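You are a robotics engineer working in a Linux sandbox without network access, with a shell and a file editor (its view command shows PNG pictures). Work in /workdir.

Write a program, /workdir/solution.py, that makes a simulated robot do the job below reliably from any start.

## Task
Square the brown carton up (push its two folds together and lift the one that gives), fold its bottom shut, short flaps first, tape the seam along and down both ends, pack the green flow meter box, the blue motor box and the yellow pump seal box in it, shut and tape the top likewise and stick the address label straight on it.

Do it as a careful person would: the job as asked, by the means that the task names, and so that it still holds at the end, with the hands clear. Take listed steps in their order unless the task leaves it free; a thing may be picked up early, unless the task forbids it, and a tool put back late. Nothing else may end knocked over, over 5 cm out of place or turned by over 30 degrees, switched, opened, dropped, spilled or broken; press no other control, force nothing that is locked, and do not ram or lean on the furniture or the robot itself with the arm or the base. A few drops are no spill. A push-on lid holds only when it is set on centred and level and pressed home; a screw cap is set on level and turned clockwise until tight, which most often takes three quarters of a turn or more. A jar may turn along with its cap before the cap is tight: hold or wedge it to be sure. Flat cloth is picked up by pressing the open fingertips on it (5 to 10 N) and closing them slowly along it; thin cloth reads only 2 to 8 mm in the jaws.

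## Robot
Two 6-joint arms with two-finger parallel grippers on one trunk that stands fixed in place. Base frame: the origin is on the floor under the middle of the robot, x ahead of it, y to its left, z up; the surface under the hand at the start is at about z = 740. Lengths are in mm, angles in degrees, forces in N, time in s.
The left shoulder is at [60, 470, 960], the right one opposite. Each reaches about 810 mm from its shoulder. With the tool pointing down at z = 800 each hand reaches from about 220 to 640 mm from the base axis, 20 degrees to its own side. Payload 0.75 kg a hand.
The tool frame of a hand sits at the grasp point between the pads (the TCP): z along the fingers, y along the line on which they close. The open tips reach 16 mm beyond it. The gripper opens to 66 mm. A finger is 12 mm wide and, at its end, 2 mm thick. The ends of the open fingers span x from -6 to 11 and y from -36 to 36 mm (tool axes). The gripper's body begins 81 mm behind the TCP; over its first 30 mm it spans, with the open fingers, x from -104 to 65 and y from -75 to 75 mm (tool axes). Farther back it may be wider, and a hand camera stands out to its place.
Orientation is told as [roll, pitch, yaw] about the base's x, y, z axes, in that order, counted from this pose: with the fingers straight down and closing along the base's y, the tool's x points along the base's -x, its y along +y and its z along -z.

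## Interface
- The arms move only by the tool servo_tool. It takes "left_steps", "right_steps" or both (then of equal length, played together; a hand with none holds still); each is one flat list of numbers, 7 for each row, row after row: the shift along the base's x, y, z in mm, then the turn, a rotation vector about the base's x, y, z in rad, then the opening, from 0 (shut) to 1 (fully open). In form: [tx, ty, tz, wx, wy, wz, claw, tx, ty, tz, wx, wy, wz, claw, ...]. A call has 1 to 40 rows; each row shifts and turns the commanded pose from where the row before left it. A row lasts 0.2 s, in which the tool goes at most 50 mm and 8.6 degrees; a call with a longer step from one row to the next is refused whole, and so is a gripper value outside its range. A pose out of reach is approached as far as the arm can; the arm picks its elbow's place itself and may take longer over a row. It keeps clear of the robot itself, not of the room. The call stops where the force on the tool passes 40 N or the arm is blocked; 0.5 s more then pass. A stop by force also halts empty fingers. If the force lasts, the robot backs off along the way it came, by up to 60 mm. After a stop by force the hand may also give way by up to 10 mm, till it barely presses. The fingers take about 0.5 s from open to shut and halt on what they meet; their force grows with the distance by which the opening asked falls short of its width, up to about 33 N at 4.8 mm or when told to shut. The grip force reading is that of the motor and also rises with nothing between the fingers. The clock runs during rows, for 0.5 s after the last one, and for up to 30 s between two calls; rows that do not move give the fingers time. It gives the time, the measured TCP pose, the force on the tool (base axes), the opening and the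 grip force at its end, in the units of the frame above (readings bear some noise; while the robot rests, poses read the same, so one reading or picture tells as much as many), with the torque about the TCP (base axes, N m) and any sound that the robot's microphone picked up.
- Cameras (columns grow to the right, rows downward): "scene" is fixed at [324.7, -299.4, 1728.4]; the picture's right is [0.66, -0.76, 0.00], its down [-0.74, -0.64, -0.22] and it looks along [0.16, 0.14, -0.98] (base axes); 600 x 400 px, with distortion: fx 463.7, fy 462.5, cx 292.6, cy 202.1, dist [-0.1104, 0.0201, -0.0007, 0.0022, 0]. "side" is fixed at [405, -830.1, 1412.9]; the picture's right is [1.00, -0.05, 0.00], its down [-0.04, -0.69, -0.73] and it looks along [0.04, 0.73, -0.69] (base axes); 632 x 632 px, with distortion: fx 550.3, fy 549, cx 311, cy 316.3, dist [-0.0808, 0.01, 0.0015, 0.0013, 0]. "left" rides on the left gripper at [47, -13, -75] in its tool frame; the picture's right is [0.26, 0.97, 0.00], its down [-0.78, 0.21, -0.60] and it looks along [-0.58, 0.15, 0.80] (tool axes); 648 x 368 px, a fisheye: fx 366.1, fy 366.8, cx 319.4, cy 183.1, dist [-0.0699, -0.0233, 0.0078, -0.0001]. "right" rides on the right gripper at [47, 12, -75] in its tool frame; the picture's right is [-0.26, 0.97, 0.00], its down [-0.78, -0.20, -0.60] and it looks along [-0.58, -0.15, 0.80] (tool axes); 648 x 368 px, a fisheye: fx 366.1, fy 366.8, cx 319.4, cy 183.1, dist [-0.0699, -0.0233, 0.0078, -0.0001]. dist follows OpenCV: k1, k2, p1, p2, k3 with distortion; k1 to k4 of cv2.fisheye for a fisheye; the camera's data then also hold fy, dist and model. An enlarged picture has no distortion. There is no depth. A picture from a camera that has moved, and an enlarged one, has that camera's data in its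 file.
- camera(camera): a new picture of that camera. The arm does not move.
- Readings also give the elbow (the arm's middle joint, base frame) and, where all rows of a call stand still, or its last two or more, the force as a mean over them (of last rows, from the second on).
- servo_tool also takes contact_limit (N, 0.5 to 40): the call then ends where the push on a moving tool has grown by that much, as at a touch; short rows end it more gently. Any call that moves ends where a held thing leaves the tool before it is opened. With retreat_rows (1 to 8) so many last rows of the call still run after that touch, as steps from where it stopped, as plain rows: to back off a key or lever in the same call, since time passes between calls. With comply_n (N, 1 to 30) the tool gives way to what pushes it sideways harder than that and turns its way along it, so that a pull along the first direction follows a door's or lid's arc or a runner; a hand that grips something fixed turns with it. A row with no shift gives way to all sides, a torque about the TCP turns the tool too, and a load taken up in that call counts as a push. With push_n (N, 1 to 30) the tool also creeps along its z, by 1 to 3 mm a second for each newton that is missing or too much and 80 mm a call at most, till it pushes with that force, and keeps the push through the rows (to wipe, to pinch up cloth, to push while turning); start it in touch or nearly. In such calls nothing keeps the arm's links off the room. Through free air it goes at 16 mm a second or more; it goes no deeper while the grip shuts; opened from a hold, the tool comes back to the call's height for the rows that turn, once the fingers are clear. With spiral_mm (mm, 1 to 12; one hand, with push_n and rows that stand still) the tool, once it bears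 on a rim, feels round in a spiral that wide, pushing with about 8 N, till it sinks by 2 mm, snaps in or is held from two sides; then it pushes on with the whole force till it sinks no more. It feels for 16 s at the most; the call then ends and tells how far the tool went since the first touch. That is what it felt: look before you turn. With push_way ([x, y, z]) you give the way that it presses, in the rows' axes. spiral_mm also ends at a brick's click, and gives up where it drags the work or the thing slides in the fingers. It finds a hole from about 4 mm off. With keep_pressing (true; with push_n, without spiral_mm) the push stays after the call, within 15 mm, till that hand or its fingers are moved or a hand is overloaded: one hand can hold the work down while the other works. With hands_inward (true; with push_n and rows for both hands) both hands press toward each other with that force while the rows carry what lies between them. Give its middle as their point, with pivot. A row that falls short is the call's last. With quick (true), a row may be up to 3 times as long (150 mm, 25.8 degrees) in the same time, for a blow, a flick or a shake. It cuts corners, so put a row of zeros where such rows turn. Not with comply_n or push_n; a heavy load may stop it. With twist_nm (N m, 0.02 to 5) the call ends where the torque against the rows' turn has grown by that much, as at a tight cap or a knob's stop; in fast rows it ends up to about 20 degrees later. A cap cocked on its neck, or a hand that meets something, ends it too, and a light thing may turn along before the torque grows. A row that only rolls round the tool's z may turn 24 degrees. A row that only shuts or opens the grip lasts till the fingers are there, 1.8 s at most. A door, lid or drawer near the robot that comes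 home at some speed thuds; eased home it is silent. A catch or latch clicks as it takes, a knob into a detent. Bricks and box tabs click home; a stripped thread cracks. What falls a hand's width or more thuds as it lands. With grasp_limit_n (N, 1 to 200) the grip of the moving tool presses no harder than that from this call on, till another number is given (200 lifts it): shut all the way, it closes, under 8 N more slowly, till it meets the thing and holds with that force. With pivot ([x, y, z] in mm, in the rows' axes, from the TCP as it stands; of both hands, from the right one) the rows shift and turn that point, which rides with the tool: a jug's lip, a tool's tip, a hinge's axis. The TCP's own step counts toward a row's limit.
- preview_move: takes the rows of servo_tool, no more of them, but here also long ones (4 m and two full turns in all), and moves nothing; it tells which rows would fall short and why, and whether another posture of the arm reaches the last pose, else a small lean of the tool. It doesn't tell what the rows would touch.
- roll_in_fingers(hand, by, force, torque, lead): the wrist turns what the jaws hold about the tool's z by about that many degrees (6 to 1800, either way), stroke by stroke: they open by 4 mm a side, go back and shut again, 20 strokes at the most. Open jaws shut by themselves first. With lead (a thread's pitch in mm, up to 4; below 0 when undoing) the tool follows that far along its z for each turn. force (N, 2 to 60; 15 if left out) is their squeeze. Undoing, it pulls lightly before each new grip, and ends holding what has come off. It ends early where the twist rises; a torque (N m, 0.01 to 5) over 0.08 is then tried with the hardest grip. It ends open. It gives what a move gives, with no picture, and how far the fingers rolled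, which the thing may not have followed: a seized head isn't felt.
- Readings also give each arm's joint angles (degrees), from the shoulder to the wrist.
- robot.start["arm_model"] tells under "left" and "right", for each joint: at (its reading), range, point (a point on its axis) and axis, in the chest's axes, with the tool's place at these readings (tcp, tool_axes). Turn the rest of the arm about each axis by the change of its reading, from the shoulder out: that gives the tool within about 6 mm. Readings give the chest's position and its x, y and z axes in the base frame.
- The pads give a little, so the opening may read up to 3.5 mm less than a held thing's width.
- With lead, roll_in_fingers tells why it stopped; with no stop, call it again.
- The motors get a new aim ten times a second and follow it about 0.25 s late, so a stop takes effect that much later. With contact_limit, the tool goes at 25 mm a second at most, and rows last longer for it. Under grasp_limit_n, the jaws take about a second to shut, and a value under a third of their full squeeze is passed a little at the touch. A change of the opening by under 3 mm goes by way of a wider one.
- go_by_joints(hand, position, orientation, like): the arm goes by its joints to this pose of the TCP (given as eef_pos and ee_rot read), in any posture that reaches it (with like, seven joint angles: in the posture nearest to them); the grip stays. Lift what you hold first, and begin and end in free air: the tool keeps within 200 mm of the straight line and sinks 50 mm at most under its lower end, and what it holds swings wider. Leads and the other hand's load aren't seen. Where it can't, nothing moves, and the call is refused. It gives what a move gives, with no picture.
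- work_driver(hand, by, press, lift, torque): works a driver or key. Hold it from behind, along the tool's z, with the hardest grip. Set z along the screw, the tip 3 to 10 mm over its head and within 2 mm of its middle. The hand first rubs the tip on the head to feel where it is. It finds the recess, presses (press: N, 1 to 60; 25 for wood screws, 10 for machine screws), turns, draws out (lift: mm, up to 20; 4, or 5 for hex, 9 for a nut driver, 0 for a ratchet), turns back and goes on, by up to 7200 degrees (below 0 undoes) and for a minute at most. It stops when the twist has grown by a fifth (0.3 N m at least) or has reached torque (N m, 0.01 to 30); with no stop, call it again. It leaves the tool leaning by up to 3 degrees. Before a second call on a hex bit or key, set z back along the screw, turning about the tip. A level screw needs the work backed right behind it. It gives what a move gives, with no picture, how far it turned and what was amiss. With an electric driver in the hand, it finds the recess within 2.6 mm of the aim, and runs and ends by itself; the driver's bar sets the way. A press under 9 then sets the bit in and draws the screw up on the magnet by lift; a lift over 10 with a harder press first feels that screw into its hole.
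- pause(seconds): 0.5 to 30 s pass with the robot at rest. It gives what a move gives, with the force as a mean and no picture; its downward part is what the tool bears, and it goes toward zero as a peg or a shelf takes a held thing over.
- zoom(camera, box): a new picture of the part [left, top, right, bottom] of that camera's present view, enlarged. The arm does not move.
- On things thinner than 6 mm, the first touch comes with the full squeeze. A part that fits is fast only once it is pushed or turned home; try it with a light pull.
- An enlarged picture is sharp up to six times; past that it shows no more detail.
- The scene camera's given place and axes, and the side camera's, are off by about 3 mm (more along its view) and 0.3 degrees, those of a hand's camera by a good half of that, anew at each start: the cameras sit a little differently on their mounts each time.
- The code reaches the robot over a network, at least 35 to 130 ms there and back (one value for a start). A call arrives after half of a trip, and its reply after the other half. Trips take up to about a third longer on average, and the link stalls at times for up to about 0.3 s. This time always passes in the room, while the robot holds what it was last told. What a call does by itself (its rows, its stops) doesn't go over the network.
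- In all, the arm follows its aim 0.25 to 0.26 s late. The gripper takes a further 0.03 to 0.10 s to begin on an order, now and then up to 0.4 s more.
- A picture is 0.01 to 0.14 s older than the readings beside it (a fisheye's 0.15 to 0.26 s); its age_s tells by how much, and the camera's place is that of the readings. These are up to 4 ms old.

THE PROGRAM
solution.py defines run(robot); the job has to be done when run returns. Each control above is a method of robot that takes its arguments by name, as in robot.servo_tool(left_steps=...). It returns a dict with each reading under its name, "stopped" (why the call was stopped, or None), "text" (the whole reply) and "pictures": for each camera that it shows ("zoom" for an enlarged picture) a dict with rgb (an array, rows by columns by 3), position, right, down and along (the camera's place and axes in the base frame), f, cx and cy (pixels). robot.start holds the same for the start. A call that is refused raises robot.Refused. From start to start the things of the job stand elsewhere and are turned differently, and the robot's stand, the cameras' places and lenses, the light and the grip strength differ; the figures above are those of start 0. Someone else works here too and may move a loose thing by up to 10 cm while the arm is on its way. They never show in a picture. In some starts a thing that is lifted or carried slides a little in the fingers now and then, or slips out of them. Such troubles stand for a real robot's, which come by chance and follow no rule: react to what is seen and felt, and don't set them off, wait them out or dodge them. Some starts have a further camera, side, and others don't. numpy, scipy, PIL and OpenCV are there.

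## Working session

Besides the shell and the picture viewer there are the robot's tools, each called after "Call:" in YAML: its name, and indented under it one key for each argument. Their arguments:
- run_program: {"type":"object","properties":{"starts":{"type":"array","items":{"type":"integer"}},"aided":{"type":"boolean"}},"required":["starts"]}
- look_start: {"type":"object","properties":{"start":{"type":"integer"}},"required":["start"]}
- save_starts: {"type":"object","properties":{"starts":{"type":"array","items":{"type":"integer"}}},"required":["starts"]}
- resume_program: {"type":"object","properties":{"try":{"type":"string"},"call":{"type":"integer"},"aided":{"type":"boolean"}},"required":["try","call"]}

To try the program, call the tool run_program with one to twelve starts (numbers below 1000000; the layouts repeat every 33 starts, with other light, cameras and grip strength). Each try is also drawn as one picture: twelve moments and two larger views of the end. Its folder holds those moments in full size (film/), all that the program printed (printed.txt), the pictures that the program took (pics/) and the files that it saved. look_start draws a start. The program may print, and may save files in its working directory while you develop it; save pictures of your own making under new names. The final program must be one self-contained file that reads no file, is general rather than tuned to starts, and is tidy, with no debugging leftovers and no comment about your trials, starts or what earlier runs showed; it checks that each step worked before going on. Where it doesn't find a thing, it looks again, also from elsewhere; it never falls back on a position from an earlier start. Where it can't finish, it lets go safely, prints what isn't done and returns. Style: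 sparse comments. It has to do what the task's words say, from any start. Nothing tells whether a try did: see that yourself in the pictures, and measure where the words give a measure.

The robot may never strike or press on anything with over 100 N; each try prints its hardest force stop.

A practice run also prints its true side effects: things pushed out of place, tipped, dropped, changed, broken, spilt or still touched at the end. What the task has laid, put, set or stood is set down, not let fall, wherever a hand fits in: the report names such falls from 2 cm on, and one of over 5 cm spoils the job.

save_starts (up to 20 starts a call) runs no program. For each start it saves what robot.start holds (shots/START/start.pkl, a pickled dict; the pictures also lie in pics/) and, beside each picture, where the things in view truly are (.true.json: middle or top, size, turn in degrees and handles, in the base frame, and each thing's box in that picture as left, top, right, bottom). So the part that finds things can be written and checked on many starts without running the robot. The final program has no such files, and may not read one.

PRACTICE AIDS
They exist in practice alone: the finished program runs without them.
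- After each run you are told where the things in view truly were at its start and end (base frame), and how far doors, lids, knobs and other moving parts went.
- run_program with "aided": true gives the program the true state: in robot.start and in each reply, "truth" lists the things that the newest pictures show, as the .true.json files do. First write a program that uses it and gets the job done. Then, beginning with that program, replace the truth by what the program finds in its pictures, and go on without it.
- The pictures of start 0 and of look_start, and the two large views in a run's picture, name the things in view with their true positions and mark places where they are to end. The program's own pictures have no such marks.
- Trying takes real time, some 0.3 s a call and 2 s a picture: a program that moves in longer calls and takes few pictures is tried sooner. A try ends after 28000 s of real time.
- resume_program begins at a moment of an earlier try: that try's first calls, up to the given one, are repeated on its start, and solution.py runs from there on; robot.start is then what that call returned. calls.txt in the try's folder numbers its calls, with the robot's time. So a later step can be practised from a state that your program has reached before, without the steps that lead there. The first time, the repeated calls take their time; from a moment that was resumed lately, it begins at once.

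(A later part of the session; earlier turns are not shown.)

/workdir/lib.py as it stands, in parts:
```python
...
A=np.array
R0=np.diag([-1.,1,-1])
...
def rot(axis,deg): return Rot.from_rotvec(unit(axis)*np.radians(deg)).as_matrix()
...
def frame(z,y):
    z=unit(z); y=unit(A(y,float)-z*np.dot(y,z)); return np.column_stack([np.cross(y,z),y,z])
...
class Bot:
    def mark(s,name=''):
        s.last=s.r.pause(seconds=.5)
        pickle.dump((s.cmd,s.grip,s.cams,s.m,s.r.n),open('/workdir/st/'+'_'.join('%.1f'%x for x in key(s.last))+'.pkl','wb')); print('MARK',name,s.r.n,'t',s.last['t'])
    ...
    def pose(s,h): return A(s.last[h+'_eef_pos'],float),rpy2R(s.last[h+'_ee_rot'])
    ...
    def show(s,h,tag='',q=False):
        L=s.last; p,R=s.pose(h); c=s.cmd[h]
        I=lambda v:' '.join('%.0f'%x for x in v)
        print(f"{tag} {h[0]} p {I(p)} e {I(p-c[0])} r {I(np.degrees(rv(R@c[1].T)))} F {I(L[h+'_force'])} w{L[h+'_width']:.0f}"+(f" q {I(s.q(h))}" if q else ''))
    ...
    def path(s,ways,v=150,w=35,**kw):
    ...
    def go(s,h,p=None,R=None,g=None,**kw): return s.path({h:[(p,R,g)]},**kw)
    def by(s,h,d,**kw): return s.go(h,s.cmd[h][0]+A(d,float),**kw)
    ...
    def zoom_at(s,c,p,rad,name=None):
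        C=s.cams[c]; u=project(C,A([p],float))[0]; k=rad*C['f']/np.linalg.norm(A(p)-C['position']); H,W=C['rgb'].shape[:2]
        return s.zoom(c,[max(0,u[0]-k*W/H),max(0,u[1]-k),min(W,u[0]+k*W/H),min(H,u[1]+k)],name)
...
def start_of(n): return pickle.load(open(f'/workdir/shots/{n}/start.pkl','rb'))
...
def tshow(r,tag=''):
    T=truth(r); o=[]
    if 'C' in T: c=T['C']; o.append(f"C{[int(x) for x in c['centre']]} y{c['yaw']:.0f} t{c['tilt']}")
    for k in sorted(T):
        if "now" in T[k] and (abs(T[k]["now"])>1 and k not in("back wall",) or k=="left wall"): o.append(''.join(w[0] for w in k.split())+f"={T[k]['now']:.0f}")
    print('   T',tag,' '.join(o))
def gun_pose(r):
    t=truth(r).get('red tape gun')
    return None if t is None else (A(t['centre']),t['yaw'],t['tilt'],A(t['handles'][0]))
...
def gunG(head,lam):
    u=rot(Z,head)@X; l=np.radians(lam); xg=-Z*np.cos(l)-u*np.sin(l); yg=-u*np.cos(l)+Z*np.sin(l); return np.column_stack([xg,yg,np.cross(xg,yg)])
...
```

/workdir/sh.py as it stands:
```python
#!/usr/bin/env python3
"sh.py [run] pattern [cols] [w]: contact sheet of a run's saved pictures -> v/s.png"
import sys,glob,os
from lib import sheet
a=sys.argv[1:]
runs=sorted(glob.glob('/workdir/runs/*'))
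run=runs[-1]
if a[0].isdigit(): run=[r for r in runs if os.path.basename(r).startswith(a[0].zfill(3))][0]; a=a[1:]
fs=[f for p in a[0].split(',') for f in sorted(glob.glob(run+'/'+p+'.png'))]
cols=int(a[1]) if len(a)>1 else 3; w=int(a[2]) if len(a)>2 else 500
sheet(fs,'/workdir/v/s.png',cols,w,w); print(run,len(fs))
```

Call:
resume_program:
  try: "017_start5"
  call: 8
  aided: true

```text
start 5: the program ran to its end; ended at 62 s after 28 calls; force stops 0; side effects: pk gun is still touched; picture: runs/018_start5/film.png
truly, at the start (base frame, mm): brown carton middle [380.0, -180.0, 742.0], turned -90.0 degrees; green flow meter box middle [337.0, 102.0, 759.0], turned -162.0 degrees; brown carton inside top [335.0, -180.0, 823.0], turned -90.0 degrees; blue motor box middle [365.0, 189.0, 760.0], turned -115.0 degrees; yellow pump seal box middle [535.0, -29.0, 754.0], turned -147.0 degrees; address label middle [468.0, 110.0, 815.0], turned -90.0 degrees; brown carton back wall middle [380.0, -340.0, 751.0], turned to 178.0 degrees (shut 90.0, open 0.0); brown carton back top flap middle [471.0, -340.0, 751.0], turned to 0.0 degrees (shut 90.0, open 0.0); brown carton back bottom flap middle [289.0, -340.0, 751.0], turned to 0.0 degrees (shut 90.0, open 0.0); label feeder middle [501.0, 110.0, 777.0], turned -90.0 degrees; brown carton left wall middle [380.0, -155.0, 748.0], turned to 2.0 degrees (shut 90.0, open 0.0); brown carton front top flap middle [471.0, -180.0, 742.0], turned to 0.0 degrees (shut 90.0, open 0.0); brown carton left top flap middle [467.0, -155.0, 748.0], turned to 0.0 degrees (shut 90.0, open 0.0); brown carton front bottom flap middle [289.0, -180.0, 742.0], turned to 0.0 degrees (shut 90.0, open 0.0); brown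 carton left bottom flap middle [293.0, -155.0, 748.0], turned to 0.0 degrees (shut 90.0, open 0.0); red tape gun middle [399.0, -616.0, 769.0], turned 10.0 degrees
truly, at the end (base frame, mm): brown carton middle [364.0, -174.0, 742.0], turned -110.0 degrees; green flow meter box middle [337.0, 102.0, 759.0], turned -162.0 degrees; brown carton inside top [322.0, -159.0, 823.0], turned -110.0 degrees; blue motor box middle [365.0, 189.0, 760.0], turned -115.0 degrees; yellow pump seal box middle [535.0, -29.0, 754.0], turned -147.0 degrees; address label middle [468.0, 110.0, 815.0], turned -90.0 degrees; red tape gun middle [379.0, -330.0, 870.0], turned -17.0 degrees; brown carton back wall middle [309.0, -324.0, 751.0], turned to 178.0 degrees (shut 90.0, open 0.0); brown carton back top flap middle [395.0, -356.0, 751.0], turned to 0.4 degrees (shut 90.0, open 0.0); brown carton back bottom flap middle [223.0, -293.0, 751.0], turned to 0.0 degrees (shut 90.0, open 0.0); brown carton left wall middle [373.0, -150.0, 748.0], turned to 2.0 degrees (shut 90.0, open 0.0); brown carton front top flap middle [450.0, -205.0, 742.0], turned to 0.0 degrees (shut 90.0, open 0.0); brown carton front bottom flap middle [278.0, -142.0, 742.0], turned to 0.0 degrees (shut 90.0, open 0.0); brown carton left top flap middle [455.0, -181.0, 748.0], turned to 0.0 degrees (shut 90.0, open 0.0); brown carton left bottom flap middle [291.0, -120.0, 748.0], turned to 0.0 degrees (shut 90.0, open 0.0); label feeder middle [501.0, 110.0, 777.0], turned -90.0 degrees
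truly, parts that move: brown carton back wall turns from 90 (shut) to 0 (open) degrees: 178 at the start, 178 to 178 on the way, 178 at the end; brown carton back top flap turns from 90 (shut) to 0 (open) degrees: 0 at the start, 0 to 0.4 on the way, 0.4 at the end; brown carton back bottom flap turns from 90 (shut) to 0 (open) degrees: 0 at the start, 0 to 0 on the way, 0 at the end; brown carton left wall turns from 90 (shut) to 0 (open) degrees: 2 at the start, 2 to 2 on the way, 2 at the end; brown carton front top flap turns from 90 (shut) to 0 (open) degrees: 0 at the start, 0 to 0 on the way, 0 at the end; brown carton left top flap turns from 90 (shut) to 0 (open) degrees: 0 at the start, 0 to 0 on the way, 0 at the end; brown carton front bottom flap turns from 90 (shut) to 0 (open) degrees: 0 at the start, 0 to 0 on the way, 0 at the end; brown carton left bottom flap turns from 90 (shut) to 0 (open) degrees: 0 at the start, 0 to 0 on the way, 0 at the end
state mismatch 0.4000000000000341
press r p 426 -364 929 e 4 -1 9 r -0 -2 -0 F 1 -1 12 w22
drag r p 384 -341 925 e 6 -3 5 r -0 -1 -0 F 6 -2 4 w22
   T  C[365, -174, 742] y-109 t0 lw=2
lift r p 355 -331 975 e -6 -2 -17 r -1 3 -0 F 1 -2 -12 w22
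MARK 0 15 t 26.6
press r p 511 -414 941 e 1 1 4 r 1 1 -0 F -0 0 10 w22
drag r p 472 -393 941 e 5 -3 4 r 1 0 -1 F 6 -3 7 w22
   T  C[365, -174, 742] y-109 t0 lw=2
lift r p 446 -382 983 e -3 -2 -19 r -0 3 -0 F 3 -2 -10 w22
MARK 1 22 t 38.4
press r p 590 -460 894 e -1 2 -0 r 1 2 -1 F -4 1 8 w22
drag r p 549 -439 891 e 1 -2 -3 r 2 3 -2 F 11 -5 4 w22
   T  C[364, -174, 742] y-110 t0 lw=2
lift r p 530 -430 936 e -0 -3 -22 r -0 2 -0 F 12 -4 -10 w22
MARK 2 29 t 50.1
press r p 357 -327 882 e -1 1 0 r -1 -0 -0 F -4 -3 7 w22
drag r p 319 -303 881 e 4 -1 0 r -0 -0 -0 F 5 -0 -5 w22
   T  C[364, -174, 742] y-110 t0 lw=2
lift r p 314 -302 884 e 16 -10 -62 r -1 1 1 F 2 3 -8 w22
MARK 3 36 t 61.9
```

```bash
cd /workdir && python3 sh.py 'a*' 4 450
```

```text
/workdir/runs/018_start5 4
```

View /workdir/v/s.png

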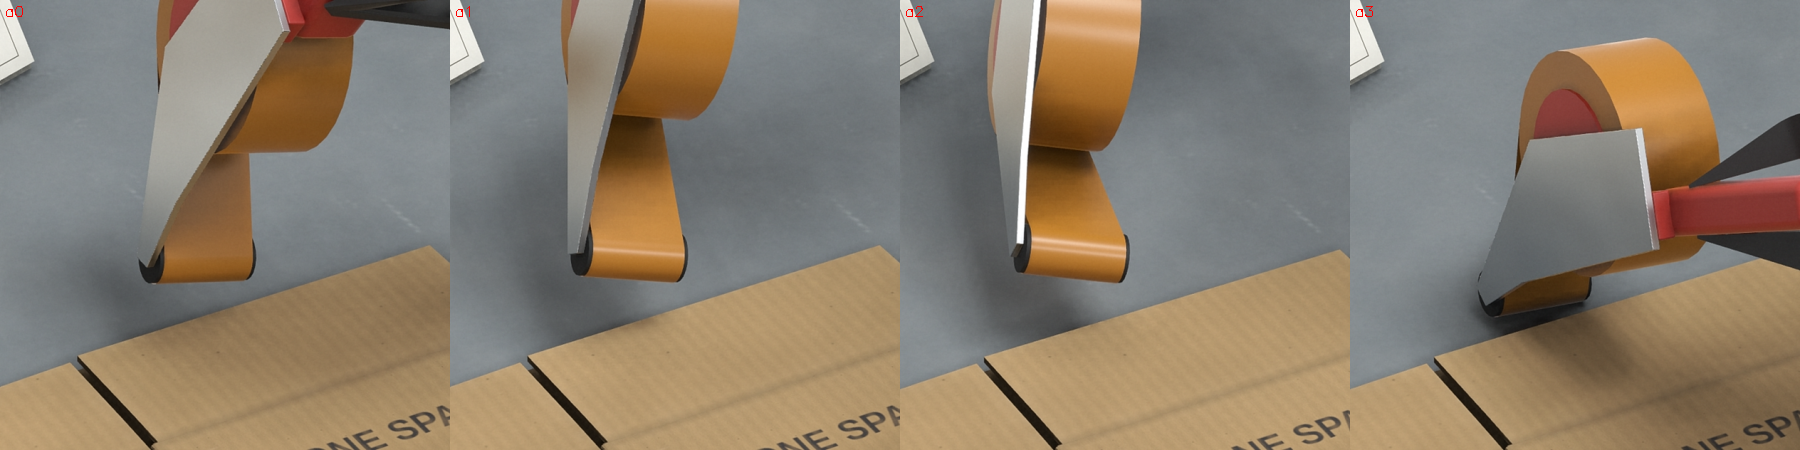

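View /workdir/runs/018_start5/film.png

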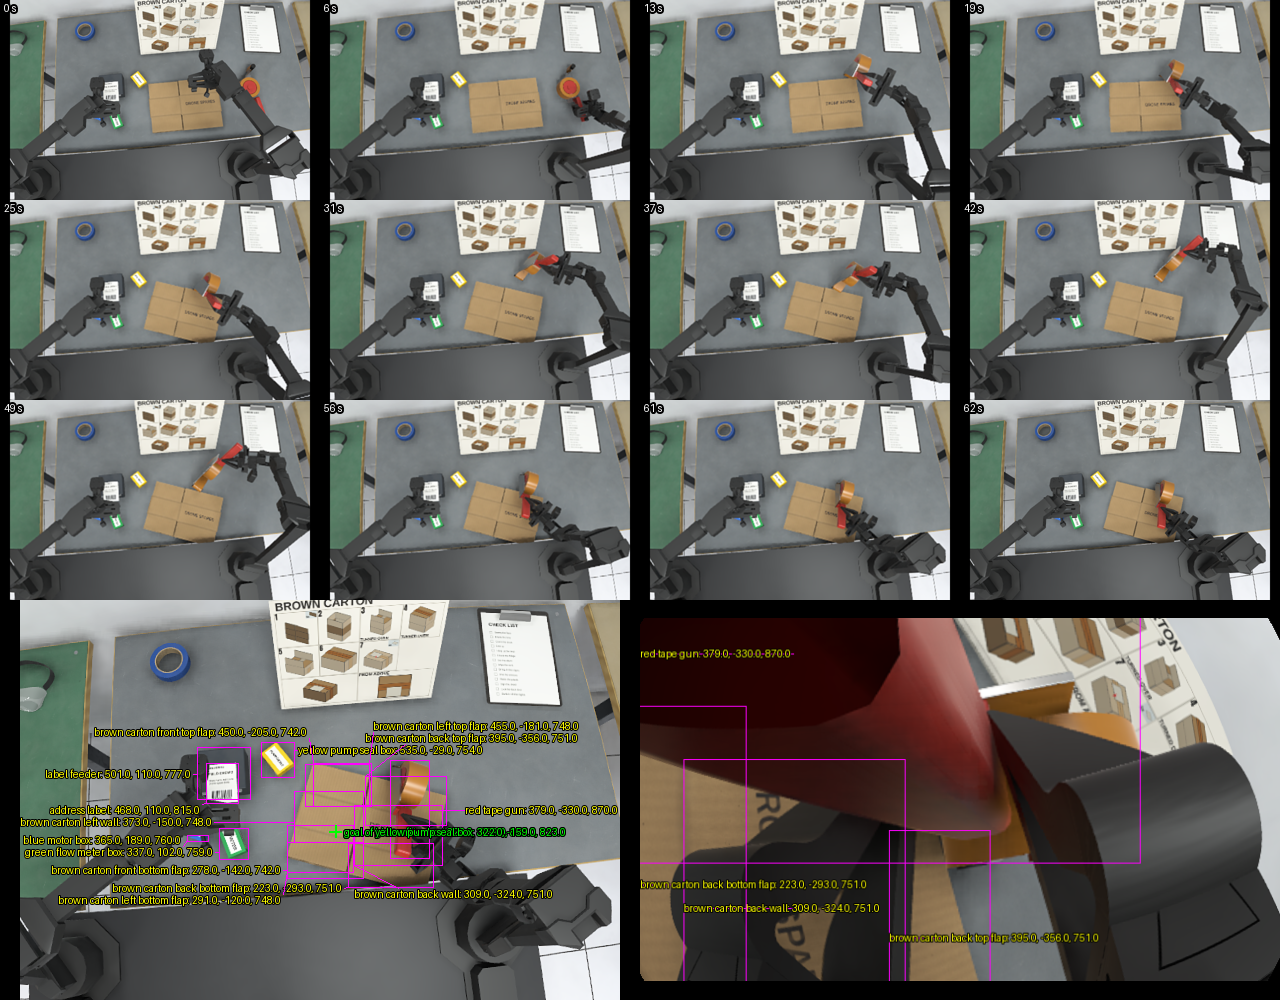

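```bash
cd /workdir && cat > solution.py <<'E'
import sys; sys.path.insert(0,'/workdir')
from lib import *
def run(robot):
    b=Bot(robot); h='right'; Rt,pt=b.m['Rt'],b.m['pt']
    def at(roller,head,lam): G=gunG(head,lam); return A(roller)+G@(pt-[141.5,-50.5,0]),G@Rt
    def chk(tag,pic=None):
        if pic: b.zoom_at('side',[390,-155,790],110,pic); tshow(b.pic_reply)
        b.show(h,tag,True)
        if 'sound' in b.last['text'].lower(): print(b.last['text'][-300:])
    H=180; u=rot(Z,H)@X; s=A([420,-160,760.])
    for i,(lam,n) in enumerate(((20,8),(0,15))):
        b.path({h:[at(s+Z*90,H,lam),at(s+Z*35,H,lam)]}); chk('above')
        b.by(h,[0,0,-60],contact_limit=5,v=25); chk('touch')
        b.path({h:[(None,)]*6},push_n=n,push_way=[0,0,-1]); chk('push','a%d0'%i); print(b.last['text'][-300:])
        b.by(h,u*60,v=30,push_n=n,push_way=[0,0,-1]); chk('drag','a%d1'%i); print(b.last['text'][-300:])
        b.cmd[h]=(b.pose(h)[0],b.cmd[h][1])
        b.by(h,Z*60+u*20,v=40); chk('lift','a%d2'%i)
        b.mark(str(i))
E
```

```text
(no output)
```

Call:
resume_program:
  try: "017_start5"
  call: 8
  aided: true

```text
start 5: the program ran to its end; ended at 41 s after 18 calls; force stops 0; side effects: pk gun is still touched; picture: runs/019_start5/film.png
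truly, at the start (base frame, mm): brown carton middle [380.0, -180.0, 742.0], turned -90.0 degrees; green flow meter box middle [337.0, 102.0, 759.0], turned -162.0 degrees; brown carton inside top [335.0, -180.0, 823.0], turned -90.0 degrees; blue motor box middle [365.0, 189.0, 760.0], turned -115.0 degrees; yellow pump seal box middle [535.0, -29.0, 754.0], turned -147.0 degrees; address label middle [468.0, 110.0, 815.0], turned -90.0 degrees; brown carton back wall middle [380.0, -340.0, 751.0], turned to 178.0 degrees (shut 90.0, open 0.0); brown carton back top flap middle [471.0, -340.0, 751.0], turned to 0.0 degrees (shut 90.0, open 0.0); brown carton back bottom flap middle [289.0, -340.0, 751.0], turned to 0.0 degrees (shut 90.0, open 0.0); label feeder middle [501.0, 110.0, 777.0], turned -90.0 degrees; brown carton left wall middle [380.0, -155.0, 748.0], turned to 2.0 degrees (shut 90.0, open 0.0); brown carton front top flap middle [471.0, -180.0, 742.0], turned to 0.0 degrees (shut 90.0, open 0.0); brown carton left top flap middle [467.0, -155.0, 748.0], turned to 0.0 degrees (shut 90.0, open 0.0); brown carton front bottom flap middle [289.0, -180.0, 742.0], turned to 0.0 degrees (shut 90.0, open 0.0); brown carton left bottom flap middle [293.0, -155.0, 748.0], turned to 0.0 degrees (shut 90.0, open 0.0); red tape gun middle [399.0, -616.0, 769.0], turned 10.0 degrees
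truly, at the end (base frame, mm): brown carton middle [380.0, -180.0, 742.0], turned -90.0 degrees; green flow meter box middle [337.0, 102.0, 759.0], turned -162.0 degrees; brown carton inside top [335.0, -180.0, 823.0], turned -90.0 degrees; blue motor box middle [365.0, 189.0, 760.0], turned -115.0 degrees; yellow pump seal box middle [535.0, -29.0, 754.0], turned -147.0 degrees; address label middle [468.0, 110.0, 815.0], turned -90.0 degrees; red tape gun middle [389.0, -149.0, 924.0], turned 99.0 degrees; brown carton left wall middle [380.0, -155.0, 748.0], turned to 2.0 degrees (shut 90.0, open 0.0); brown carton left bottom flap middle [293.0, -155.0, 748.0], turned to 0.0 degrees (shut 90.0, open 0.0); brown carton left top flap middle [467.0, -155.0, 748.0], turned to 0.1 degrees (shut 90.0, open 0.0); brown carton front bottom flap middle [289.0, -180.0, 742.0], turned to 0.0 degrees (shut 90.0, open 0.0); brown carton front top flap middle [471.0, -180.0, 742.0], turned to 0.1 degrees (shut 90.0, open 0.0); label feeder middle [501.0, 110.0, 777.0], turned -90.0 degrees; brown carton back wall middle [380.0, -340.0, 751.0], turned to 178.0 degrees (shut 90.0, open 0.0); brown carton back bottom flap middle [289.0, -340.0, 751.0], turned to 0.0 degrees (shut 90.0, open 0.0); brown carton back top flap middle [471.0, -340.0, 751.0], turned to 0.0 degrees (shut 90.0, open 0.0)
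truly, parts that move: brown carton back wall turns from 90 (shut) to 0 (open) degrees: 178 at the start, 178 to 178 on the way, 178 at the end; brown carton back top flap turns from 90 (shut) to 0 (open) degrees: 0 at the start, 0 to 0 on the way, 0 at the end; brown carton back bottom flap turns from 90 (shut) to 0 (open) degrees: 0 at the start, 0 to 0 on the way, 0 at the end; brown carton left wall turns from 90 (shut) to 0 (open) degrees: 2 at the start, 2 to 2 on the way, 2 at the end; brown carton front top flap turns from 90 (shut) to 0 (open) degrees: 0 at the start, 0 to 0.1 on the way, 0.1 at the end; brown carton left top flap turns from 90 (shut) to 0 (open) degrees: 0 at the start, 0 to 0.3 on the way, 0.1 at the end; brown carton front bottom flap turns from 90 (shut) to 0 (open) degrees: 0 at the start, 0 to 0 on the way, 0 at the end; brown carton left bottom flap turns from 90 (shut) to 0 (open) degrees: 0 at the start, 0 to 0 on the way, 0 at the end
state mismatch 0.4000000000000341
above r p 383 -161 981 e -1 -3 -10 r -1 1 -0 F 2 -0 0 w22 q 26 4 122 82 45 45
touch r p 384 -159 952 e -0 -1 0 r -0 1 -0 F 1 2 -3 w22 q 26 8 124 90 45 35
   T  C[380, -180, 742] y-90 t0 lw=2
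push r p 385 -158 952 e 1 0 -0 r 0 0 -0 F 1 -0 8 w22 q 26 8 125 92 45 34
: 21.7
right_finger_force: 32.7
right_joint angles: [25.6, 8.1, 0.0, 124.6, 91.5, 45.0, 33.5]
right_elbow: [150.9, -426.0, 1249.0]
right joints allow a turn about the tool's z of: [140.0, -200.0]
chest position: [0.0, 0.1, 960.2]
chest axes: [[1.0, 0.0, 0.0001], [0.0, 1.0, 0.0], [-0.0001, 0.0, 1.0]]
   T  C[380, -180, 742] y-90 t0 lw=2
drag r p 330 -157 950 e 6 1 -2 r 1 -1 -0 F 7 1 6 w22 q 31 1 135 100 42 26
 21.7
right_finger_force: 33.4
right_joint angles: [30.6, 1.1, 0.0, 135.4, 100.4, 42.0, 26.1]
right_elbow: [116.0, -437.0, 1259.3]
right joints allow a turn about the tool's z of: [150.0, -200.0]
chest position: [0.0, 0.1, 960.2]
chest axes: [[1.0, 0.0, 0.0001], [0.0, 1.0, 0.0], [-0.0001, 0.0, 1.0]]
   T  C[380, -180, 742] y-90 t0 lw=2
lift r p 301 -164 984 e -9 -6 -26 r -2 2 -0 F 2 -0 -12 w22 q 33 -9 136 86 39 47
MARK 0 17 t 28.7
above r p 444 -160 975 e -10 -2 -16 r -1 1 0 F 1 0 0 w22 q 20 18 101 69 60 73
touch r p 445 -158 951 e -8 -0 0 r -0 2 -0 F 1 1 -2 w22 q 20 21 103 73 59 68
   T  C[380, -180, 742] y-90 t0 lw=2
push r p 448 -157 949 e -6 1 -2 r 1 1 -1 F 2 0 13 w22 q 20 21 104 75 59 65
 21.7
right_finger_force: 32.9
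right_joint angles: [19.6, 21.4, 0.0, 103.7, 75.1, 58.6, 65.2]
right_elbow: [215.9, -415.1, 1216.9]
right joints allow a turn about the tool's z of: [110.0, -240.0]
chest position: [0.0, 0.1, 960.2]
chest axes: [[1.0, 0.0, 0.0001], [0.0, 1.0, 0.0], [-0.0001, 0.0, 1.0]]
   T  C[380, -180, 742] y-90 t0 lw=2
drag r p 395 -158 946 e 2 0 -5 r 2 1 -2 F 8 1 13 w22 q 22 14 117 82 55 58
ight_finger_force: 33.5
right_joint angles: [22.3, 14.2, 0.0, 116.8, 81.8, 54.9, 58.2]
right_elbow: [182.0, -420.0, 1236.2]
right joints allow a turn about the tool's z of: [110.0, -230.0]
chest position: [0.0, 0.1, 960.2]
chest axes: [[1.0, 0.0, 0.0001], [0.0, 1.0, -0.0001], [-0.0001, 0.0001, 1.0]]
   T  C[380, -180, 742] y-90 t0 lw=2
lift r p 367 -162 973 e -8 -5 -33 r -2 2 -0 F 7 3 -9 w22 q 24 7 119 73 55 69
MARK 1 26 t 41.2
```

```bash
cd /workdir && python3 sh.py 'a*' 3 500
```

```text
/workdir/runs/019_start5 6
```

View /workdir/v/s.png

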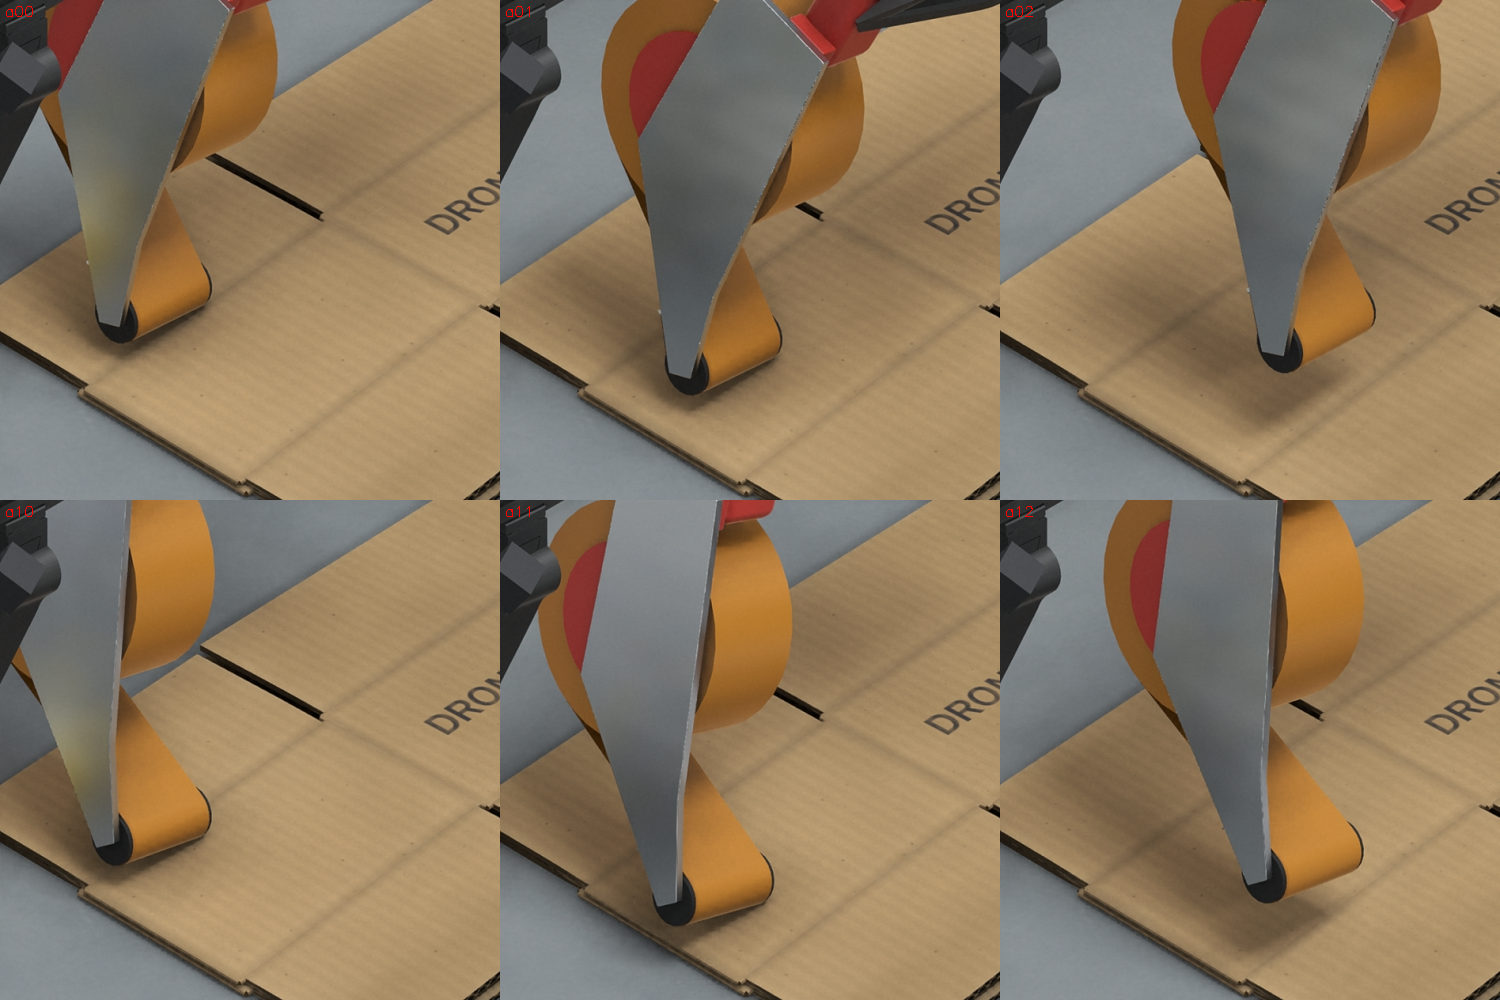

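```bash
cd /workdir && cat > solution.py <<'E'
import sys; sys.path.insert(0,'/workdir')
from lib import *
def run(robot):
    b=Bot(robot); h='right'; S=dict(Rt=b.m['Rt'],pt=b.m['pt'])
    def at(roller,head,lam): G=gunG(head,lam); return A(roller)+G@(S['pt']-[141.5,-50.5,0]),G@S['Rt']
    def meas(fix=False):
        g=gun_pose(b.pic_reply); p,R=b.pose(h)
        c,hd=(g[0]-p)@R,(g[3]-p)@R; d=c-hd; gam=np.degrees(np.arctan2(d[2],-d[0])); print('   gun pitch %.1f'%gam,c.round(),hd.round(),g[1:3])
        if fix:
            S['Rt']=rot(Y,-gam)@R0; S['pt']=-S['Rt']@c; print(S['pt'])
    def chk(tag,pic=None,fix=False):
        if pic: b.zoom_at('side',[390,-155,790],90,pic); meas(fix)
        b.show(h,tag)
        if 'sound' in b.last['text'].lower(): print(b.last['text'][-300:])
    H=180; u=rot(Z,H)@X; s=A([400,-160,760.])
    for i,(lam,n) in enumerate(((20,6),(-42,6))):
        b.path({h:[at(s+Z*90,H,lam),at(s+Z*45,H,lam)]}); chk('above','b%d'%i,True)
        b.go(h,*at(s+Z*35,H,lam))
        b.by(h,[0,0,-60],contact_limit=5,v=25); chk('touch')
        b.path({h:[(None,)]*6},push_n=n,push_way=[0,0,-1]); chk('push','a%d0'%i)
        b.by(h,u*60,v=30,push_n=n,push_way=[0,0,-1]); chk('drag','a%d1'%i)
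        b.by(h,Z*60+u*20,v=40); chk('lift','a%d2'%i)
        b.mark(str(i))
    h='left'
    b.go(h,[400,250,1050],frame(X,Y),0.); b.zoom_at('scene',[360,250,1050],90,'c0')
    b.go(h,None,frame(X,Z),0.); b.zoom_at('scene',[360,250,1050],90,'c1')
    b.go(h,None,frame(X,Y),1.); b.zoom_at('scene',[360,250,1050],90,'c2'); b.show(h)
E
```

```text
(no output)
```

Call:
resume_program:
  try: "017_start5"
  call: 8
  aided: true

```text
start 5: the program ran to its end; ended at 53 s after 28 calls; force stops 0; side effects: pk gun is still touched; picture: runs/020_start5/film.png
truly, at the start (base frame, mm): brown carton middle [380.0, -180.0, 742.0], turned -90.0 degrees; green flow meter box middle [337.0, 102.0, 759.0], turned -162.0 degrees; brown carton inside top [335.0, -180.0, 823.0], turned -90.0 degrees; blue motor box middle [365.0, 189.0, 760.0], turned -115.0 degrees; yellow pump seal box middle [535.0, -29.0, 754.0], turned -147.0 degrees; address label middle [468.0, 110.0, 815.0], turned -90.0 degrees; brown carton back wall middle [380.0, -340.0, 751.0], turned to 178.0 degrees (shut 90.0, open 0.0); brown carton back top flap middle [471.0, -340.0, 751.0], turned to 0.0 degrees (shut 90.0, open 0.0); brown carton back bottom flap middle [289.0, -340.0, 751.0], turned to 0.0 degrees (shut 90.0, open 0.0); label feeder middle [501.0, 110.0, 777.0], turned -90.0 degrees; brown carton left wall middle [380.0, -155.0, 748.0], turned to 2.0 degrees (shut 90.0, open 0.0); brown carton front top flap middle [471.0, -180.0, 742.0], turned to 0.0 degrees (shut 90.0, open 0.0); brown carton left top flap middle [467.0, -155.0, 748.0], turned to 0.0 degrees (shut 90.0, open 0.0); brown carton front bottom flap middle [289.0, -180.0, 742.0], turned to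 0.0 degrees (shut 90.0, open 0.0); brown carton left bottom flap middle [293.0, -155.0, 748.0], turned to 0.0 degrees (shut 90.0, open 0.0); red tape gun middle [399.0, -616.0, 769.0], turned 10.0 degrees
truly, at the end (base frame, mm): brown carton middle [380.0, -180.0, 742.0], turned -90.0 degrees; green flow meter box middle [337.0, 102.0, 759.0], turned -162.0 degrees; brown carton inside top [335.0, -180.0, 823.0], turned -90.0 degrees; blue motor box middle [365.0, 189.0, 760.0], turned -115.0 degrees; yellow pump seal box middle [535.0, -29.0, 754.0], turned -147.0 degrees; address label middle [468.0, 110.0, 815.0], turned -90.0 degrees; red tape gun middle [452.0, -167.0, 873.0], turned -174.0 degrees; brown carton left top flap middle [467.0, -155.0, 748.0], turned to 0.4 degrees (shut 90.0, open 0.0); brown carton front top flap middle [471.0, -180.0, 742.0], turned to -0.0 degrees (shut 90.0, open 0.0); brown carton left wall middle [380.0, -155.0, 748.0], turned to 2.0 degrees (shut 90.0, open 0.0); brown carton back top flap middle [471.0, -340.0, 751.0], turned to 0.0 degrees (shut 90.0, open 0.0); brown carton left bottom flap middle [293.0, -155.0, 748.0], turned to 0.0 degrees (shut 90.0, open 0.0); brown carton front bottom flap middle [289.0, -180.0, 742.0], turned to 0.0 degrees (shut 90.0, open 0.0); brown carton back wall middle [380.0, -340.0, 751.0], turned to 178.0 degrees (shut 90.0, open 0.0); brown carton back bottom flap middle [289.0, -340.0, 751.0], turned to 0.0 degrees (shut 90.0, open 0.0); label feeder middle [501.0, 110.0, 777.0], turned -90.0 degrees
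truly, parts that move: brown carton back wall turns from 90 (shut) to 0 (open) degrees: 178 at the start, 178 to 178 on the way, 178 at the end; brown carton back top flap turns from 90 (shut) to 0 (open) degrees: 0 at the start, 0 to 0 on the way, 0 at the end; brown carton back bottom flap turns from 90 (shut) to 0 (open) degrees: 0 at the start, 0 to 0 on the way, 0 at the end; brown carton left wall turns from 90 (shut) to 0 (open) degrees: 2 at the start, 2 to 2 on the way, 2 at the end; brown carton front top flap turns from 90 (shut) to 0 (open) degrees: 0 at the start, 0 to 0 on the way, -0 at the end; brown carton left top flap turns from 90 (shut) to 0 (open) degrees: 0 at the start, 0 to 0.5 on the way, 0.4 at the end; brown carton front bottom flap turns from 90 (shut) to 0 (open) degrees: 0 at the start, 0 to 0 on the way, 0 at the end; brown carton left bottom flap turns from 90 (shut) to 0 (open) degrees: 0 at the start, 0 to 0 on the way, 0 at the end
state mismatch 0.4000000000000341
   gun pitch 39.5 [-42.  27.  34.] [ 31.   8. -26.] (24.0, 98)
[-53.84 -27.17  -0.08]
above r p 362 -160 992 e -2 -2 -10 r -1 1 0 F 2 -0 1 w22
touch r p 353 -163 963 e -2 -3 0 r -1 1 -0 F -1 -1 -4 w22
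   gun pitch 39.1 [-43.  25.  34.] [ 30.   7. -25.] (-3.0, 89)
push r p 354 -162 956 e -1 -2 -7 r -1 1 -0 F 1 -1 4 w22
   gun pitch 38.9 [-43.  25.  35.] [ 30.   7. -24.] (-1.0, 90)
drag r p 300 -160 956 e 4 -1 -7 r 0 -0 -0 F 7 4 4 w22
   gun pitch 39.0 [-43.  22.  35.] [ 30.   5. -24.] (-7.0, 88)
lift r p 272 -166 994 e -3 -6 -29 r -2 2 -0 F 2 -0 -11 w22
MARK 0 19 t 28.7
   gun pitch 40.8 [-39.  16.  31.] [ 31.  -2. -29.] (-180.0, 91)
[-49.77 -15.9   -1.7 ]
above r p 546 -161 910 e -2 -1 -24 r -1 1 0 F 4 1 -0 w22
touch r p 552 -161 883 e -2 -3 0 r -1 1 -0 F -6 -1 -1 w22
   gun pitch 39.2 [-39.  14.  30.] [ 34.  -3. -30.] (-178.0, 90)
push r p 551 -159 881 e -2 -1 -2 r -0 2 -1 F 10 3 7 w22
   gun pitch 37.9 [-37.  17.  29.] [ 37.  -2. -29.] (-177.0, 89)
drag r p 498 -162 883 e 4 -4 0 r 0 1 -1 F 15 3 6 w22
   gun pitch 37.7 [-37.  16.  29.] [ 37.  -2. -29.] (-174.0, 87)
lift r p 474 -163 917 e -0 -5 -26 r -2 2 -0 F 17 5 -10 w22
MARK 1 30 t 42.5
 l p 400 248 1055 e 0 -2 5 r 1 -0 -1 F -0 0 4 w66
```

```bash
cd /workdir && python3 sh.py 'a*,c*' 3 500
```

```text
/workdir/runs/020_start5 9
```

View /workdir/v/s.png

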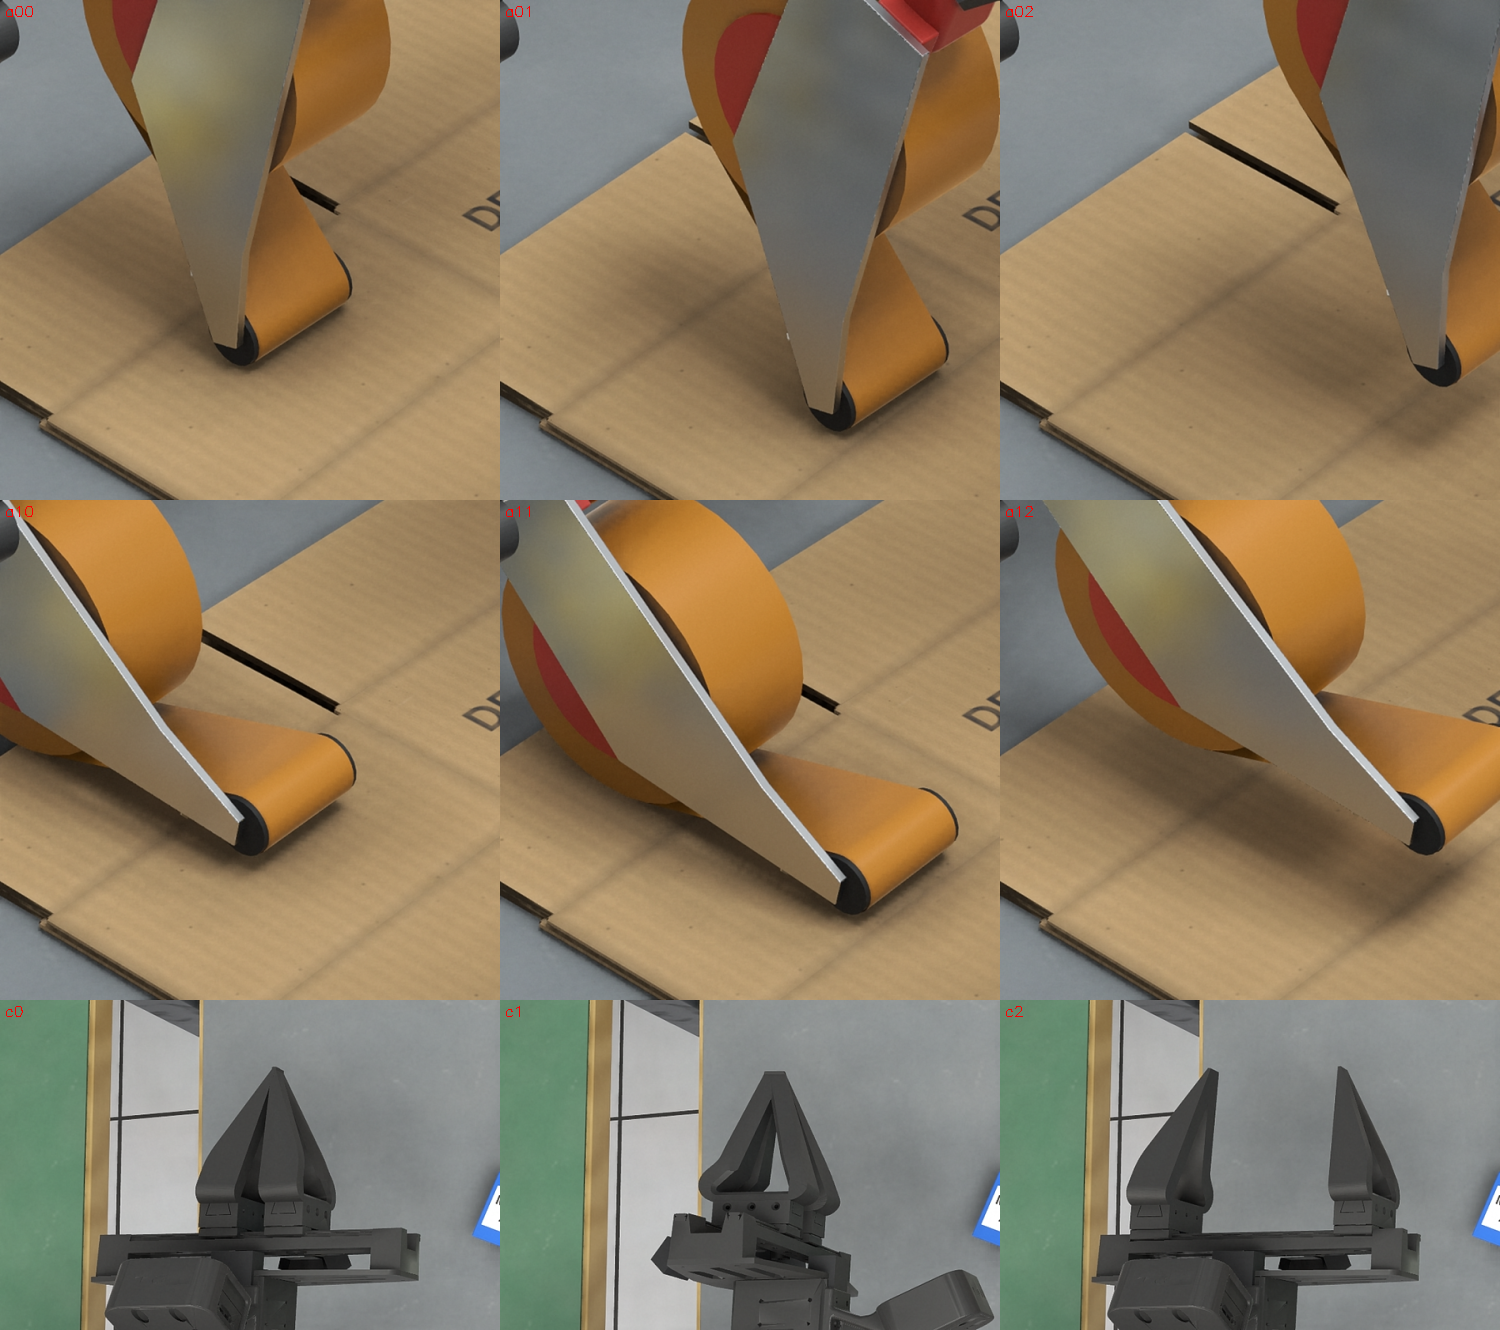

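```bash
cd /workdir
cat > /tmp/a.py <<'E'
from lib import *
for n in range(33):
    s=start_of(n); P=s['pictures']
    print(n,A(P['scene']['position']).round(),A(P['scene']['along']).round(2),P['scene']['rgb'].shape[:2],round(P['scene']['f']),'| side',A(P['side']['position']).round())
E
./py /tmp/a.py
```

```text
0 [ 325. -299. 1728.] [ 0.16  0.14 -0.98] (400, 600) 464 | side [ 405. -830. 1413.]
1 [-155.  425. 1244.] [ 0.63 -0.65 -0.43] (400, 600) 488 | side [ 200. -167. 1774.]
2 [ 403.  756. 1248.] [ 0.03 -0.9  -0.44] (400, 600) 466 | side [ 174.   44. 2130.]
3 [-421.  720. 1388.] [ 0.64 -0.64 -0.42] (400, 600) 488 | side [ 274.  170. 1768.]
4 [  -84. -1157.  1435.] [ 0.42  0.79 -0.44] (400, 600) 488 | side [ 245.   98. 1977.]
5 [ 206.  -93. 1791.] [ 0.19 -0.02 -0.98] (400, 600) 406 | side [-558.  862. 1846.]
6 [  50. -778. 1233.] [ 0.52  0.72 -0.47] (400, 600) 488 | side [ 357.  -11. 1781.]
7 [ 419.  309. 1830.] [-0.   -0.21 -0.98] (400, 600) 360 | side [ 606. -273. 2166.]
8 [   24. -1303.  1169.] [ 0.32  0.92 -0.24] (400, 600) 488 | side [ 262. -402. 1778.]
9 [ -23. -909. 1225.] [ 0.5   0.78 -0.38] (400, 600) 449 | side [ 394.  -61. 1857.]
10 [ 336.  697. 1073.] [ 0.21 -0.94 -0.27] (400, 600) 467 | side [ 434.  226. 1679.]
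11 [ 336.  -24. 1746.] [ 0.11 -0.06 -0.99] (400, 600) 370 | side [ 157.  605. 1330.]
12 [  279. -1194.  1098.] [ 0.15  0.97 -0.18] (400, 600) 488 | side [ 384. -308. 1732.]
13 [ 163. -861. 1221.] [ 0.34  0.85 -0.39] (400, 600) 439 | side [ 255. -503. 2085.]
14 [ 337. -364. 1863.] [ 0.05  0.19 -0.98] (400, 600) 438 | side [ 820. -157. 2180.]
15 [ 437. -944. 1068.] [ 0.02  0.97 -0.24] (400, 600) 433 | side [ 359.  -20. 1798.]
16 [ 160.  723. 1240.] [ 0.29 -0.84 -0.46] (400, 600) 486 | side [ 334.    4. 1849.]
17 [  82.  628. 1237.] [ 0.43 -0.77 -0.48] (400, 600) 488 | side [ 535. -202. 2161.]
18 [  86. -945. 1120.] [ 0.42  0.86 -0.29] (400, 600) 488 | side [  66. -209. 1767.]
19 [ 128. -304. 1702.] [ 0.31  0.07 -0.95] (400, 600) 397 | side [ 859. -115. 2001.]
20 [ 349. -805. 1168.] [ 0.18  0.9  -0.39] (400, 600) 451 | side [ 292.  173. 1756.]
21 [  87.  -63. 1735.] [ 0.4  -0.12 -0.91] (400, 600) 420 | side [ 912. -297. 2055.]
22 [ 119. -131. 1768.] [ 0.26  0.01 -0.97] (400, 600) 372 | side [ 775. -255. 2100.]
23 [ 343.  -17. 1802.] [ 0.05 -0.03 -1.  ] (400, 600) 307 | side [  27.  428. 1548.]
24 [ 201.   35. 1772.] [ 0.17 -0.21 -0.96] (400, 600) 352 | side [ 711.  -90. 2109.]
25 [ -10.  109. 2039.] [ 0.38 -0.2  -0.9 ] (400, 600) 488 | side [ 200. -538. 2039.]
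26 [-115.  516. 1116.] [ 0.56 -0.77 -0.3 ] (400, 600) 488 | side [ 492.  -78. 1804.]
27 [   19. -1145.  1136.] [ 0.42  0.88 -0.22] (400, 600) 488 | side [ 564.  -13. 1796.]
28 [ 320.  209. 1849.] [ 0.08 -0.21 -0.97] (400, 600) 346 | side [ 111. -437. 2177.]
29 [  72.  -55. 2088.] [ 0.31 -0.07 -0.95] (400, 600) 488 | side [ 602. -101. 1778.]
30 [  97. -884. 1148.] [ 0.38  0.86 -0.35] (400, 600) 484 | side [ 241.  -74. 1758.]
31 [ 131. -844. 1265.] [ 0.4   0.76 -0.52] (400, 600) 461 | side [ 292.  282. 1762.]
32 [  34.  689. 1177.] [ 0.4  -0.85 -0.36] (400, 600) 488 | side [ 210. -132. 2163.]
```

Call:
save_starts:
  starts: [33,34,35,36,37,38,39,40,41,42,43,44,45,46,47,48,49,50,51,52]

```text
shots/33: start.pkl, pics/000_scene.true.json, pics/000_right.true.json, pics/000_left.true.json, pics/000_side.true.json
shots/34: start.pkl, pics/000_scene.true.json, pics/000_right.true.json, pics/000_left.true.json, pics/000_side.true.json
shots/35: start.pkl, pics/000_scene.true.json, pics/000_right.true.json, pics/000_left.true.json, pics/000_side.true.json
shots/36: start.pkl, pics/000_scene.true.json, pics/000_right.true.json, pics/000_left.true.json, pics/000_side.true.json
shots/37: start.pkl, pics/000_scene.true.json, pics/000_right.true.json, pics/000_left.true.json, pics/000_side.true.json
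shots/38: start.pkl, pics/000_scene.true.json, pics/000_right.true.json, pics/000_left.true.json, pics/000_side.true.json
shots/39: start.pkl, pics/000_scene.true.json, pics/000_right.true.json, pics/000_left.true.json, pics/000_side.true.json
shots/40: start.pkl, pics/000_scene.true.json, pics/000_right.true.json, pics/000_left.true.json, pics/000_side.true.json
shots/41: start.pkl, pics/000_scene.true.json, pics/000_right.true.json, pics/000_left.true.json, pics/000_side.true.json
shots/42: start.pkl, pics/000_scene.true.json, pics/000_right.true.json, pics/000_left.true.json, pics/000_side.true.json
shots/43: start.pkl, pics/000_scene.true.json, pics/000_right.true.json, pics/000_left.true.json, pics/000_side.true.json
shots/44: start.pkl, pics/000_scene.true.json, pics/000_right.true.json, pics/000_left.true.json, pics/000_side.true.json
shots/45: start.pkl, pics/000_scene.true.json, pics/000_right.true.json, pics/000_left.true.json, pics/000_side.true.json
shots/46: start.pkl, pics/000_scene.true.json, pics/000_right.true.json, pics/000_left.true.json, pics/000_side.true.json
shots/47: start.pkl, pics/000_scene.true.json, pics/000_right.true.json, pics/000_left.true.json, pics/000_side.true.json
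shots/48: start.pkl, pics/000_scene.true.json, pics/000_right.true.json, pics/000_left.true.json, pics/000_side.true.json
shots/49: start.pkl, pics/000_scene.true.json, pics/000_right.true.json, pics/000_left.true.json, pics/000_side.true.json
shots/50: start.pkl, pics/000_scene.true.json, pics/000_right.true.json, pics/000_left.true.json, pics/000_side.true.json
shots/51: start.pkl, pics/000_scene.true.json, pics/000_right.true.json, pics/000_left.true.json, pics/000_side.true.json
shots/52: start.pkl, pics/000_scene.true.json, pics/000_right.true.json, pics/000_left.true.json, pics/000_side.true.json
```

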